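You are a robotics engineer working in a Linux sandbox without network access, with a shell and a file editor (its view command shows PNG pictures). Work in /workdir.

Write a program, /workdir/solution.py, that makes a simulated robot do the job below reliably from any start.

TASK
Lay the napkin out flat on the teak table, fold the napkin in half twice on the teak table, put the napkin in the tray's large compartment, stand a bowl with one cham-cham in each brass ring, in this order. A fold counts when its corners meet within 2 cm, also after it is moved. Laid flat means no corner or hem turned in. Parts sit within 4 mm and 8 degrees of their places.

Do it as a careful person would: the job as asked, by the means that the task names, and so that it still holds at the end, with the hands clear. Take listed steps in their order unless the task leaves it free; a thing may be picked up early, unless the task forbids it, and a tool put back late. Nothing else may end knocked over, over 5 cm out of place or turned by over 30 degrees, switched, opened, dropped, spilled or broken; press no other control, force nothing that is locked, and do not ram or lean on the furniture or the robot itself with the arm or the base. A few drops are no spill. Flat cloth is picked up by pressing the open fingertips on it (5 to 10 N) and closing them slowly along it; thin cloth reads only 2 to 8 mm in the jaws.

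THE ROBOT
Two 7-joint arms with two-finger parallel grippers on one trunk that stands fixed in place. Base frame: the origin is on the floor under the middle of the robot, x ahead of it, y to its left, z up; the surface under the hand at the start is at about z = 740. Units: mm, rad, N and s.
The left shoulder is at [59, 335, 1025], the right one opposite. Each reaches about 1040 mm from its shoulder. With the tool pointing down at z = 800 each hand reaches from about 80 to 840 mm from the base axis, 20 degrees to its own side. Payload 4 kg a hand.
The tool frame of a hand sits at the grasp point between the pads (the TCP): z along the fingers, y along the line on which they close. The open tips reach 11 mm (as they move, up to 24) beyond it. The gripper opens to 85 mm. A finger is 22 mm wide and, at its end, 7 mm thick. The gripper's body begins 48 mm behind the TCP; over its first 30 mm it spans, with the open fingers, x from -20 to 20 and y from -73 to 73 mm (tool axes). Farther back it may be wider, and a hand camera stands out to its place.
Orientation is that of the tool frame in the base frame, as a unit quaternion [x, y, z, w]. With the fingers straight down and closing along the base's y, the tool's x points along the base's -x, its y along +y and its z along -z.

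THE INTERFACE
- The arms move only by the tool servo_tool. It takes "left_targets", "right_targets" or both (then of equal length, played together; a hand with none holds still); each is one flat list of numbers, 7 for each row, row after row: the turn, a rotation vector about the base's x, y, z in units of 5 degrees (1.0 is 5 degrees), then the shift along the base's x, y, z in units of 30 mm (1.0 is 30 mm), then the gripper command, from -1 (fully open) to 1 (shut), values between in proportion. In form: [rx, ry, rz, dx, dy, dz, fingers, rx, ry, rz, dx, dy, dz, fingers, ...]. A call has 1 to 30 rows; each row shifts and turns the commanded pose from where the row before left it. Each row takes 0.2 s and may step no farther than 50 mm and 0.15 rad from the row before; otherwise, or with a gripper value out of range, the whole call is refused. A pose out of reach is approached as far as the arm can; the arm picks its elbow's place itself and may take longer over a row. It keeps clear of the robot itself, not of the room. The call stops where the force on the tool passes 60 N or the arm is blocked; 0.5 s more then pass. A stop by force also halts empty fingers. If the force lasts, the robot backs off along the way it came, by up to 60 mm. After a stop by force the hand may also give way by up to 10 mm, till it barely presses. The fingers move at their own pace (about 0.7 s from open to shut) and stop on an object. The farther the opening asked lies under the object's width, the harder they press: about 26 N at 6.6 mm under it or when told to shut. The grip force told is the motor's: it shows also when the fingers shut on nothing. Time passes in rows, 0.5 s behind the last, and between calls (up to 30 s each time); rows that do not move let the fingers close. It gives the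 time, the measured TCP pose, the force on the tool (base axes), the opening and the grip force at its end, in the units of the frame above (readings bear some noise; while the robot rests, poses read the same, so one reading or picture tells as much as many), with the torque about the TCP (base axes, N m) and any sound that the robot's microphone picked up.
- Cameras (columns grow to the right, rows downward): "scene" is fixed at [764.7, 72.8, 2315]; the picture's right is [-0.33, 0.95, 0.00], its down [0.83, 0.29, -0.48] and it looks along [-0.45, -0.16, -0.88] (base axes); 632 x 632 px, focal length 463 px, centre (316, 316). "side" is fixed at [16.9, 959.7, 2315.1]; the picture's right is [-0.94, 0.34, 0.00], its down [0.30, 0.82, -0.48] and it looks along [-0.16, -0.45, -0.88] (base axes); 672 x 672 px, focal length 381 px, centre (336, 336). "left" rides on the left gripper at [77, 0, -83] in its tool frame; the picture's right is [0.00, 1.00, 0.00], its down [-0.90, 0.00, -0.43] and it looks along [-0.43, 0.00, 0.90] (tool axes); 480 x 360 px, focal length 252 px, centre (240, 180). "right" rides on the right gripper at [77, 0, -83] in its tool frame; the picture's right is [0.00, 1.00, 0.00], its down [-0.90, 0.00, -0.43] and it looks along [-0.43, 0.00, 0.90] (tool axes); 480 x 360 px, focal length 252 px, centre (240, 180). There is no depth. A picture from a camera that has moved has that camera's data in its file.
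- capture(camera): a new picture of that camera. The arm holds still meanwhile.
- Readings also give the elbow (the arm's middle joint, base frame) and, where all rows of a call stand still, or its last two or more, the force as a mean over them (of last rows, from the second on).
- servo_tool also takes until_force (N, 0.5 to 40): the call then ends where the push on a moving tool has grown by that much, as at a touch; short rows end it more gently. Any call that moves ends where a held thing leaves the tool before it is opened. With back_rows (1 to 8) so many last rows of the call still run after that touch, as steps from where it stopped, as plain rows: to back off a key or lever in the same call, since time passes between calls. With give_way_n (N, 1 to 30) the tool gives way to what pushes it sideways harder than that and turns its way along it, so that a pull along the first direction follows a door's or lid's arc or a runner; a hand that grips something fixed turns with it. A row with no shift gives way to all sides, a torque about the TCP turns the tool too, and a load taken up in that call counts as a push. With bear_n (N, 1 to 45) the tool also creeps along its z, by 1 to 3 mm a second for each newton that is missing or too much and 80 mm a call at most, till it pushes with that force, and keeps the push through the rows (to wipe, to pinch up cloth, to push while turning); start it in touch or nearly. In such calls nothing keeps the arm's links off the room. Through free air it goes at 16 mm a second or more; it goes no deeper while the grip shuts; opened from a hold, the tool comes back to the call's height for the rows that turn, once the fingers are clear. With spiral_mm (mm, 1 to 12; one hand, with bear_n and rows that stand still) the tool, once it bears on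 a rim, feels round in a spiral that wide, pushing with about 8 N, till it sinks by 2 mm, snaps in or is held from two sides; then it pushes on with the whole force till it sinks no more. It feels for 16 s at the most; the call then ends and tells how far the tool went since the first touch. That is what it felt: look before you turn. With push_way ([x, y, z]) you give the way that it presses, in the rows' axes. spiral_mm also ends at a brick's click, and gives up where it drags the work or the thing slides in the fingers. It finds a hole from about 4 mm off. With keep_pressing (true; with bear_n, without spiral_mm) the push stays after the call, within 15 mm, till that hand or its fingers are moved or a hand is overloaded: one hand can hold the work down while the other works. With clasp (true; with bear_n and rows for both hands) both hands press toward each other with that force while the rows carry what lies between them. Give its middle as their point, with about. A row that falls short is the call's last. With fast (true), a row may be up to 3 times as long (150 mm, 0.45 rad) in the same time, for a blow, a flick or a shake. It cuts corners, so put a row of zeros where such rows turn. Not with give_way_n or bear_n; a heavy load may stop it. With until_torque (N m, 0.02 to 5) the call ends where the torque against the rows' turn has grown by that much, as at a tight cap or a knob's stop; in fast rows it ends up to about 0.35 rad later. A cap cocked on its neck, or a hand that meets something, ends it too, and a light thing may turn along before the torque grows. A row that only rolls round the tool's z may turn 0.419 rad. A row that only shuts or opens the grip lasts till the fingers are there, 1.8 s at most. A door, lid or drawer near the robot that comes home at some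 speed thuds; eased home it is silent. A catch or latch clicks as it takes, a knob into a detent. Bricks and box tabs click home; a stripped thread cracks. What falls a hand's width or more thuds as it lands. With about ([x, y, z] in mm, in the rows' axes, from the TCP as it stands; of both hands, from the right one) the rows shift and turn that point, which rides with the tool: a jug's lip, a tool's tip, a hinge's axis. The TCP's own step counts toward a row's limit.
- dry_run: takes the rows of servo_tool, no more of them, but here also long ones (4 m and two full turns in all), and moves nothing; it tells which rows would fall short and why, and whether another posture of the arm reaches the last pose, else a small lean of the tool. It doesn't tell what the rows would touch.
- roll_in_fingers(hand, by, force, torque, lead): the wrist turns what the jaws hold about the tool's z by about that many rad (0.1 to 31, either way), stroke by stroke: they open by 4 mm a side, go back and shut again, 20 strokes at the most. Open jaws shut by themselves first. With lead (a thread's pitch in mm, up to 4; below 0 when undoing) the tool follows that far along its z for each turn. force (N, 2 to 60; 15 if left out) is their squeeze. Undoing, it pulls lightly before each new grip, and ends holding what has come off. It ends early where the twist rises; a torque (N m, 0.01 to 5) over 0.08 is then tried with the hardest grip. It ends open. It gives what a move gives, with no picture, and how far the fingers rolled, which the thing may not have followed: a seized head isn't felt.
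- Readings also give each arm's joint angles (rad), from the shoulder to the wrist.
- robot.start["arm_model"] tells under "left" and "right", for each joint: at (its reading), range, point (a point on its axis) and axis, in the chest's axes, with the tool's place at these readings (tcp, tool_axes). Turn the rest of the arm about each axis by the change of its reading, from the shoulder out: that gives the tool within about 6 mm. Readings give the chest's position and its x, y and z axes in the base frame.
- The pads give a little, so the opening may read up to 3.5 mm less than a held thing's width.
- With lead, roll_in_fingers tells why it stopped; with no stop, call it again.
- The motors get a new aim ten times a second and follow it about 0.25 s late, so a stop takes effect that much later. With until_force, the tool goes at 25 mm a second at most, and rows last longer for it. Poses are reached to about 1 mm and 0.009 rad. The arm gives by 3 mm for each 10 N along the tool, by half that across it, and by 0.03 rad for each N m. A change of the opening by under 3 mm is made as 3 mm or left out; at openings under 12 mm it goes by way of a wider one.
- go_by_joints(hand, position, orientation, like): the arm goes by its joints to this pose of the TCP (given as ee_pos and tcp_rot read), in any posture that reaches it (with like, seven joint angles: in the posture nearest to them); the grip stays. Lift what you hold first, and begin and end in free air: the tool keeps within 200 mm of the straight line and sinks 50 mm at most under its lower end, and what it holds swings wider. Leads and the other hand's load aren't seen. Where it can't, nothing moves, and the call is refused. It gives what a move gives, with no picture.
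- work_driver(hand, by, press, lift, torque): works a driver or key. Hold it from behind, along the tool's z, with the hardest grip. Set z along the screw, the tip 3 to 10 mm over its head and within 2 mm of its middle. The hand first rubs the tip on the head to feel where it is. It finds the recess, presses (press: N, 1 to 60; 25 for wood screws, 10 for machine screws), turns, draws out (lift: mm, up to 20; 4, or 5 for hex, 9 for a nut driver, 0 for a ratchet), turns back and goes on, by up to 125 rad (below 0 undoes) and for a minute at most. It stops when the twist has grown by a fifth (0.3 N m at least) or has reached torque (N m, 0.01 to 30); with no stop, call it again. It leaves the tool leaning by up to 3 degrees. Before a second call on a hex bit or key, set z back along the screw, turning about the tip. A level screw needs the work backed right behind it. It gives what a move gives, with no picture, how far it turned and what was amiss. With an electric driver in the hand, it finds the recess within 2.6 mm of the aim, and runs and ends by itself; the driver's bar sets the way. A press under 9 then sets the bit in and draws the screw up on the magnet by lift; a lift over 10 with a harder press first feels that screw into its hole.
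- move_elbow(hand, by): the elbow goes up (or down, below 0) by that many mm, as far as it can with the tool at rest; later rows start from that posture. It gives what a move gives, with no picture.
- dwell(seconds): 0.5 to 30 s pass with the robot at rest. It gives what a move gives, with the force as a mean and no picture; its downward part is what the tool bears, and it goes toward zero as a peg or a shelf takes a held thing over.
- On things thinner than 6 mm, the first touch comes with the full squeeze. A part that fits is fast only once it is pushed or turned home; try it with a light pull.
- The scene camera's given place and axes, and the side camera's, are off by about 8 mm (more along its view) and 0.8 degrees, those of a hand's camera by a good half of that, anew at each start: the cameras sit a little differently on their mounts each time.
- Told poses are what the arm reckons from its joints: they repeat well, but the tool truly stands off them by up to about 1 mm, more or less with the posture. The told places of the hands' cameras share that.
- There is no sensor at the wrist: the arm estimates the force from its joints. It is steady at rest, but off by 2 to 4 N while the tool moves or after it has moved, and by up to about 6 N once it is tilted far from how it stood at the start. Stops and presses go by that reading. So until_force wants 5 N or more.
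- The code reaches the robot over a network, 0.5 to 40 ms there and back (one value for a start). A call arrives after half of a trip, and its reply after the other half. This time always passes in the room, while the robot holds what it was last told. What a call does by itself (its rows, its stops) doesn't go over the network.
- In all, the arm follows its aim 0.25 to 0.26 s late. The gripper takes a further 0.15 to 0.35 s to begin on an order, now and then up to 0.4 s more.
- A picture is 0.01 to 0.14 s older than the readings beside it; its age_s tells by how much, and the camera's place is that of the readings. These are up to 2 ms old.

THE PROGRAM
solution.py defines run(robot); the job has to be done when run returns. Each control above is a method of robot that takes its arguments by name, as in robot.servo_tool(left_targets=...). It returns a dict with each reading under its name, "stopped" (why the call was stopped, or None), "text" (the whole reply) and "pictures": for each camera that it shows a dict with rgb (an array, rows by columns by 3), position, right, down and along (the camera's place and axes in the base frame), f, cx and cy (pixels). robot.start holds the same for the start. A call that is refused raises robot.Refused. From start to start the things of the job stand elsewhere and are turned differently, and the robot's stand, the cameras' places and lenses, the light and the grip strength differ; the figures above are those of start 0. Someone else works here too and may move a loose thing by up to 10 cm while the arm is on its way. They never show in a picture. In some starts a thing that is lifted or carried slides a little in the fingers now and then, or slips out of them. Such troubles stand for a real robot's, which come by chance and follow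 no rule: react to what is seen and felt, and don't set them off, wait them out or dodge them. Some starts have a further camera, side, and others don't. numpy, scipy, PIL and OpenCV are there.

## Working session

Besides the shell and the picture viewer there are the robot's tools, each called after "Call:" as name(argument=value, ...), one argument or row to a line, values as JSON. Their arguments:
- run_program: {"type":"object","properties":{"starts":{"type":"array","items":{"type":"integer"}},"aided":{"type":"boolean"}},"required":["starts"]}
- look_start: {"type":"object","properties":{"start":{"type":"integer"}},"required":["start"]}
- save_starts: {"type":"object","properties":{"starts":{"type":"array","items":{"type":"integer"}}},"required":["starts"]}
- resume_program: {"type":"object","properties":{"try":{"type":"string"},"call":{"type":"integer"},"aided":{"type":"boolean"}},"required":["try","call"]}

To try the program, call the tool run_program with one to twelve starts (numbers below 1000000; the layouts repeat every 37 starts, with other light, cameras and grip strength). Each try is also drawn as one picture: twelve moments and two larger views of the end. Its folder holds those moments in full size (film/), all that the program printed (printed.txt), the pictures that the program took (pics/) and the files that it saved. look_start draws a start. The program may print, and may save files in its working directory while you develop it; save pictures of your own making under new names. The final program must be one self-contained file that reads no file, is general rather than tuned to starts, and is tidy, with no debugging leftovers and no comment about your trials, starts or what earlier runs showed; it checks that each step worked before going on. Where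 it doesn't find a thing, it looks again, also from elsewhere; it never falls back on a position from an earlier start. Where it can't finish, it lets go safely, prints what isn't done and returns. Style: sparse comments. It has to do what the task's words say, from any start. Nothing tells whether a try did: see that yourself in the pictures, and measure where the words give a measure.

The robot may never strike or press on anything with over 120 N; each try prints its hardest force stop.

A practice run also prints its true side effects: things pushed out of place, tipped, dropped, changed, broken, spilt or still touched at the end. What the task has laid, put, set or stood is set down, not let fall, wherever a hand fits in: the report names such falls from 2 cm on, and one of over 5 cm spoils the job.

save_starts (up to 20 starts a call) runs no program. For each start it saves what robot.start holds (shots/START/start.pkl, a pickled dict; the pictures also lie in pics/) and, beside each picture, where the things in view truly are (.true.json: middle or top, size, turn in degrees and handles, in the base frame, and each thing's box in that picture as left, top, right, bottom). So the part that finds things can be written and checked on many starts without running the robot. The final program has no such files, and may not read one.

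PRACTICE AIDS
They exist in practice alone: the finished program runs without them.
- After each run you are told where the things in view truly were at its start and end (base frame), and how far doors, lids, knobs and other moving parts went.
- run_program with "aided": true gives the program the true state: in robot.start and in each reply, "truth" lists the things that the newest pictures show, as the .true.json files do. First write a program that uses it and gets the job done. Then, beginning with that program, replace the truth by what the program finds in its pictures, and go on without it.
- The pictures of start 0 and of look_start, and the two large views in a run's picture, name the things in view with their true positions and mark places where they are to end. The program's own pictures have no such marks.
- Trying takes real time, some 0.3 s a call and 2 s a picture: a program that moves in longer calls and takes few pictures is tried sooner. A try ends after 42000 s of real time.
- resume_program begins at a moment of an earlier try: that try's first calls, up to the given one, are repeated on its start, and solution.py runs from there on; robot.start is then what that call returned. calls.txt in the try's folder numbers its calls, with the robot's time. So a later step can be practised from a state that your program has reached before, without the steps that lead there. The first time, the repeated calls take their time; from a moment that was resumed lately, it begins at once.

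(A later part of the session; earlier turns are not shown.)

Call:
run_program(
  starts=[1171,1172,1173],
)

```text
start 1171: the program ran to its end; ended at 612 s after 334 calls; force stops 0; side effects: none; picture: runs/133_start1171/film.png
truly, at the start (base frame, mm): napkin middle [441.0, 28.0, 766.0], its own corners [[538.0, -2.0, 741.0], [544.0, 89.0, 741.0], [428.0, 117.0, 743.0], [348.0, -55.0, 741.0]], 24% lying open; teak table top [533.0, 58.0, 740.0], turned 90.0 degrees; tray's large compartment top [484.0, -250.0, 744.0], turned 90.0 degrees; steel katori bowl middle [320.0, 456.0, 754.0], turned -166.0 degrees; coconut cham-cham middle [458.0, 383.0, 755.0], turned -169.0 degrees; steel katori bowl middle [306.0, 279.0, 754.0], turned 11.0 degrees; coconut cham-cham middle [468.0, 329.0, 755.0], turned -169.0 degrees; sweets plate middle [463.0, 356.0, 748.0], turned 101.0 degrees; chrome bezel middle [565.0, 622.0, 743.0], turned -90.0 degrees; large brass crown middle [455.0, 655.0, 747.0], turned -90.0 degrees; stove knob middle [655.0, 625.0, 751.0], turned -55.0 degrees; teal tray middle [433.0, -250.0, 749.0], turned -90.0 degrees
truly, at the end (base frame, mm): napkin middle [480.0, -245.0, 747.0], its own corners [[405.0, -178.0, 753.0], [411.0, -170.0, 745.0], [406.0, -170.0, 746.0], [408.0, -168.0, 751.0]], 26% lying open; teak table top [533.0, 58.0, 740.0], turned 90.0 degrees; tray's large compartment top [484.0, -250.0, 744.0], turned 90.0 degrees; steel katori bowl middle [330.0, -300.0, 758.0], turned -168.0 degrees; coconut cham-cham middle [332.0, -299.0, 758.0], turned -170.0 degrees; steel katori bowl middle [329.0, -201.0, 758.0], turned 12.0 degrees; coconut cham-cham middle [329.0, -201.0, 758.0], turned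 -167.0 degrees; large brass crown middle [455.0, 655.0, 747.0], turned -90.0 degrees; burner body middle [455.0, 775.0, 754.0], turned -90.0 degrees; chrome bezel middle [565.0, 622.0, 743.0], turned -90.0 degrees; sweets plate middle [463.0, 356.0, 748.0], turned 101.0 degrees; blue spill dish middle [602.0, 750.0, 747.0], turned -90.0 degrees

start 1172: the program ran to its end; ended at 464 s after 263 calls; force stops 0; side effects: none; picture: runs/133_start1172/film.png
truly, at the start (base frame, mm): napkin middle [337.0, -46.0, 763.0], its own corners [[424.0, -115.0, 741.0], [403.0, -17.0, 741.0], [369.0, 60.0, 741.0], [213.0, -90.0, 741.0]], 27% lying open; teak table top [483.0, -42.0, 740.0], turned 90.0 degrees; tray's large compartment top [434.0, -350.0, 744.0], turned 90.0 degrees; steel katori bowl middle [318.0, 373.0, 754.0], turned 28.0 degrees; coconut cham-cham middle [537.0, 253.0, 755.0], turned -162.0 degrees; steel katori bowl middle [315.0, 255.0, 754.0], turned -178.0 degrees; coconut cham-cham middle [554.0, 201.0, 755.0], turned -162.0 degrees; sweets plate middle [546.0, 227.0, 748.0], turned 108.0 degrees; chrome bezel middle [515.0, 522.0, 743.0], turned -90.0 degrees; teal tray middle [383.0, -350.0, 749.0], turned -90.0 degrees; stove knob middle [605.0, 525.0, 751.0], turned -55.0 degrees; large brass crown middle [405.0, 555.0, 747.0], turned -90.0 degrees
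truly, at the end (base frame, mm): napkin middle [437.0, -351.0, 746.0], its own corners [[511.0, -272.0, 745.0], [504.0, -274.0, 745.0], [512.0, -289.0, 747.0], [511.0, -275.0, 747.0]], 26% lying open; teak table top [483.0, -42.0, 740.0], turned 90.0 degrees; tray's large compartment top [434.0, -350.0, 744.0], turned 90.0 degrees; steel katori bowl middle [280.0, -399.0, 758.0], turned 74.0 degrees; coconut cham-cham middle [279.0, -298.0, 758.0], turned -162.0 degrees; steel katori bowl middle [279.0, -300.0, 758.0], turned -178.0 degrees; coconut cham-cham middle [280.0, -398.0, 758.0], turned -106.0 degrees; burner body middle [405.0, 675.0, 754.0], turned -90.0 degrees; large brass crown middle [405.0, 555.0, 747.0], turned -90.0 degrees; chrome bezel middle [515.0, 522.0, 743.0], turned -90.0 degrees; blue spill dish middle [552.0, 650.0, 747.0], turned -90.0 degrees; table stove middle [485.0, 860.0, 775.0], turned -90.0 degrees; teal tray middle [383.0, -350.0, 749.0], turned -90.0 degrees; stove knob middle [605.0, 525.0, 751.0], turned -55.0 degrees

start 1173: the program ran to its end; ended at 890 s after 492 calls; force stops 0; side effects: none; picture: runs/133_start1173/film.png
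truly, at the start (base frame, mm): napkin middle [363.0, 1.0, 761.0], its own corners [[442.0, -56.0, 741.0], [416.0, 40.0, 741.0], [382.0, 106.0, 741.0], [249.0, -44.0, 741.0]], 22% lying open; teak table top [483.0, 8.0, 740.0], turned 90.0 degrees; tray's large compartment top [434.0, -300.0, 744.0], turned 90.0 degrees; steel katori bowl middle [334.0, 393.0, 754.0], turned 144.0 degrees; coconut cham-cham middle [540.0, 262.0, 755.0], turned -142.0 degrees; steel katori bowl middle [334.0, 260.0, 754.0], turned 175.0 degrees; coconut cham-cham middle [574.0, 219.0, 755.0], turned -142.0 degrees; sweets plate middle [557.0, 240.0, 748.0], turned 128.0 degrees; stove knob middle [605.0, 575.0, 751.0], turned -55.0 degrees; chrome bezel middle [515.0, 572.0, 743.0], turned -90.0 degrees; large brass crown middle [405.0, 605.0, 747.0], turned -90.0 degrees; teal tray middle [383.0, -300.0, 749.0], turned -90.0 degrees; blue spill dish middle [552.0, 700.0, 747.0], turned -90.0 degrees; burner body middle [405.0, 725.0, 754.0], turned -90.0 degrees
truly, at the end (base frame, mm): napkin middle [437.0, -300.0, 748.0], its own corners [[501.0, -229.0, 746.0], [512.0, -228.0, 745.0], [516.0, -226.0, 751.0], [498.0, -226.0, 745.0]], 26% lying open; teak table top [483.0, 8.0, 740.0], turned 90.0 degrees; tray's large compartment top [434.0, -300.0, 744.0], turned 90.0 degrees; steel katori bowl middle [334.0, 393.0, 754.0], turned 144.0 degrees; coconut cham-cham middle [334.0, 259.0, 754.0], turned -144.0 degrees; steel katori bowl middle [334.0, 260.0, 754.0], turned 175.0 degrees; coconut cham-cham middle [335.0, 392.0, 754.0], turned -144.0 degrees; large brass crown middle [405.0, 605.0, 747.0], turned -90.0 degrees; burner body middle [405.0, 725.0, 754.0], turned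 -90.0 degrees; chrome bezel middle [515.0, 572.0, 743.0], turned -90.0 degrees; blue spill dish middle [552.0, 700.0, 747.0], turned -90.0 degrees; stove knob middle [605.0, 575.0, 751.0], turned -55.0 degrees; table stove middle [485.0, 910.0, 775.0], turned -90.0 degrees; teal tray middle [383.0, -300.0, 749.0], turned -90.0 degrees
Trying again: a move was refused: it found no way there; nothing moved
Trying again: a bowl is not where it was
Trying again: a bowl is not where it was
Trying again: a bowl is not where it was
Trying again: a bowl is not where it was
Trying again: a bowl is not where it was
Trying again: a bowl is not where it was
Trying again: a bowl is not where it was
Not done: the bowls are not in the rings with a cham-cham each
```

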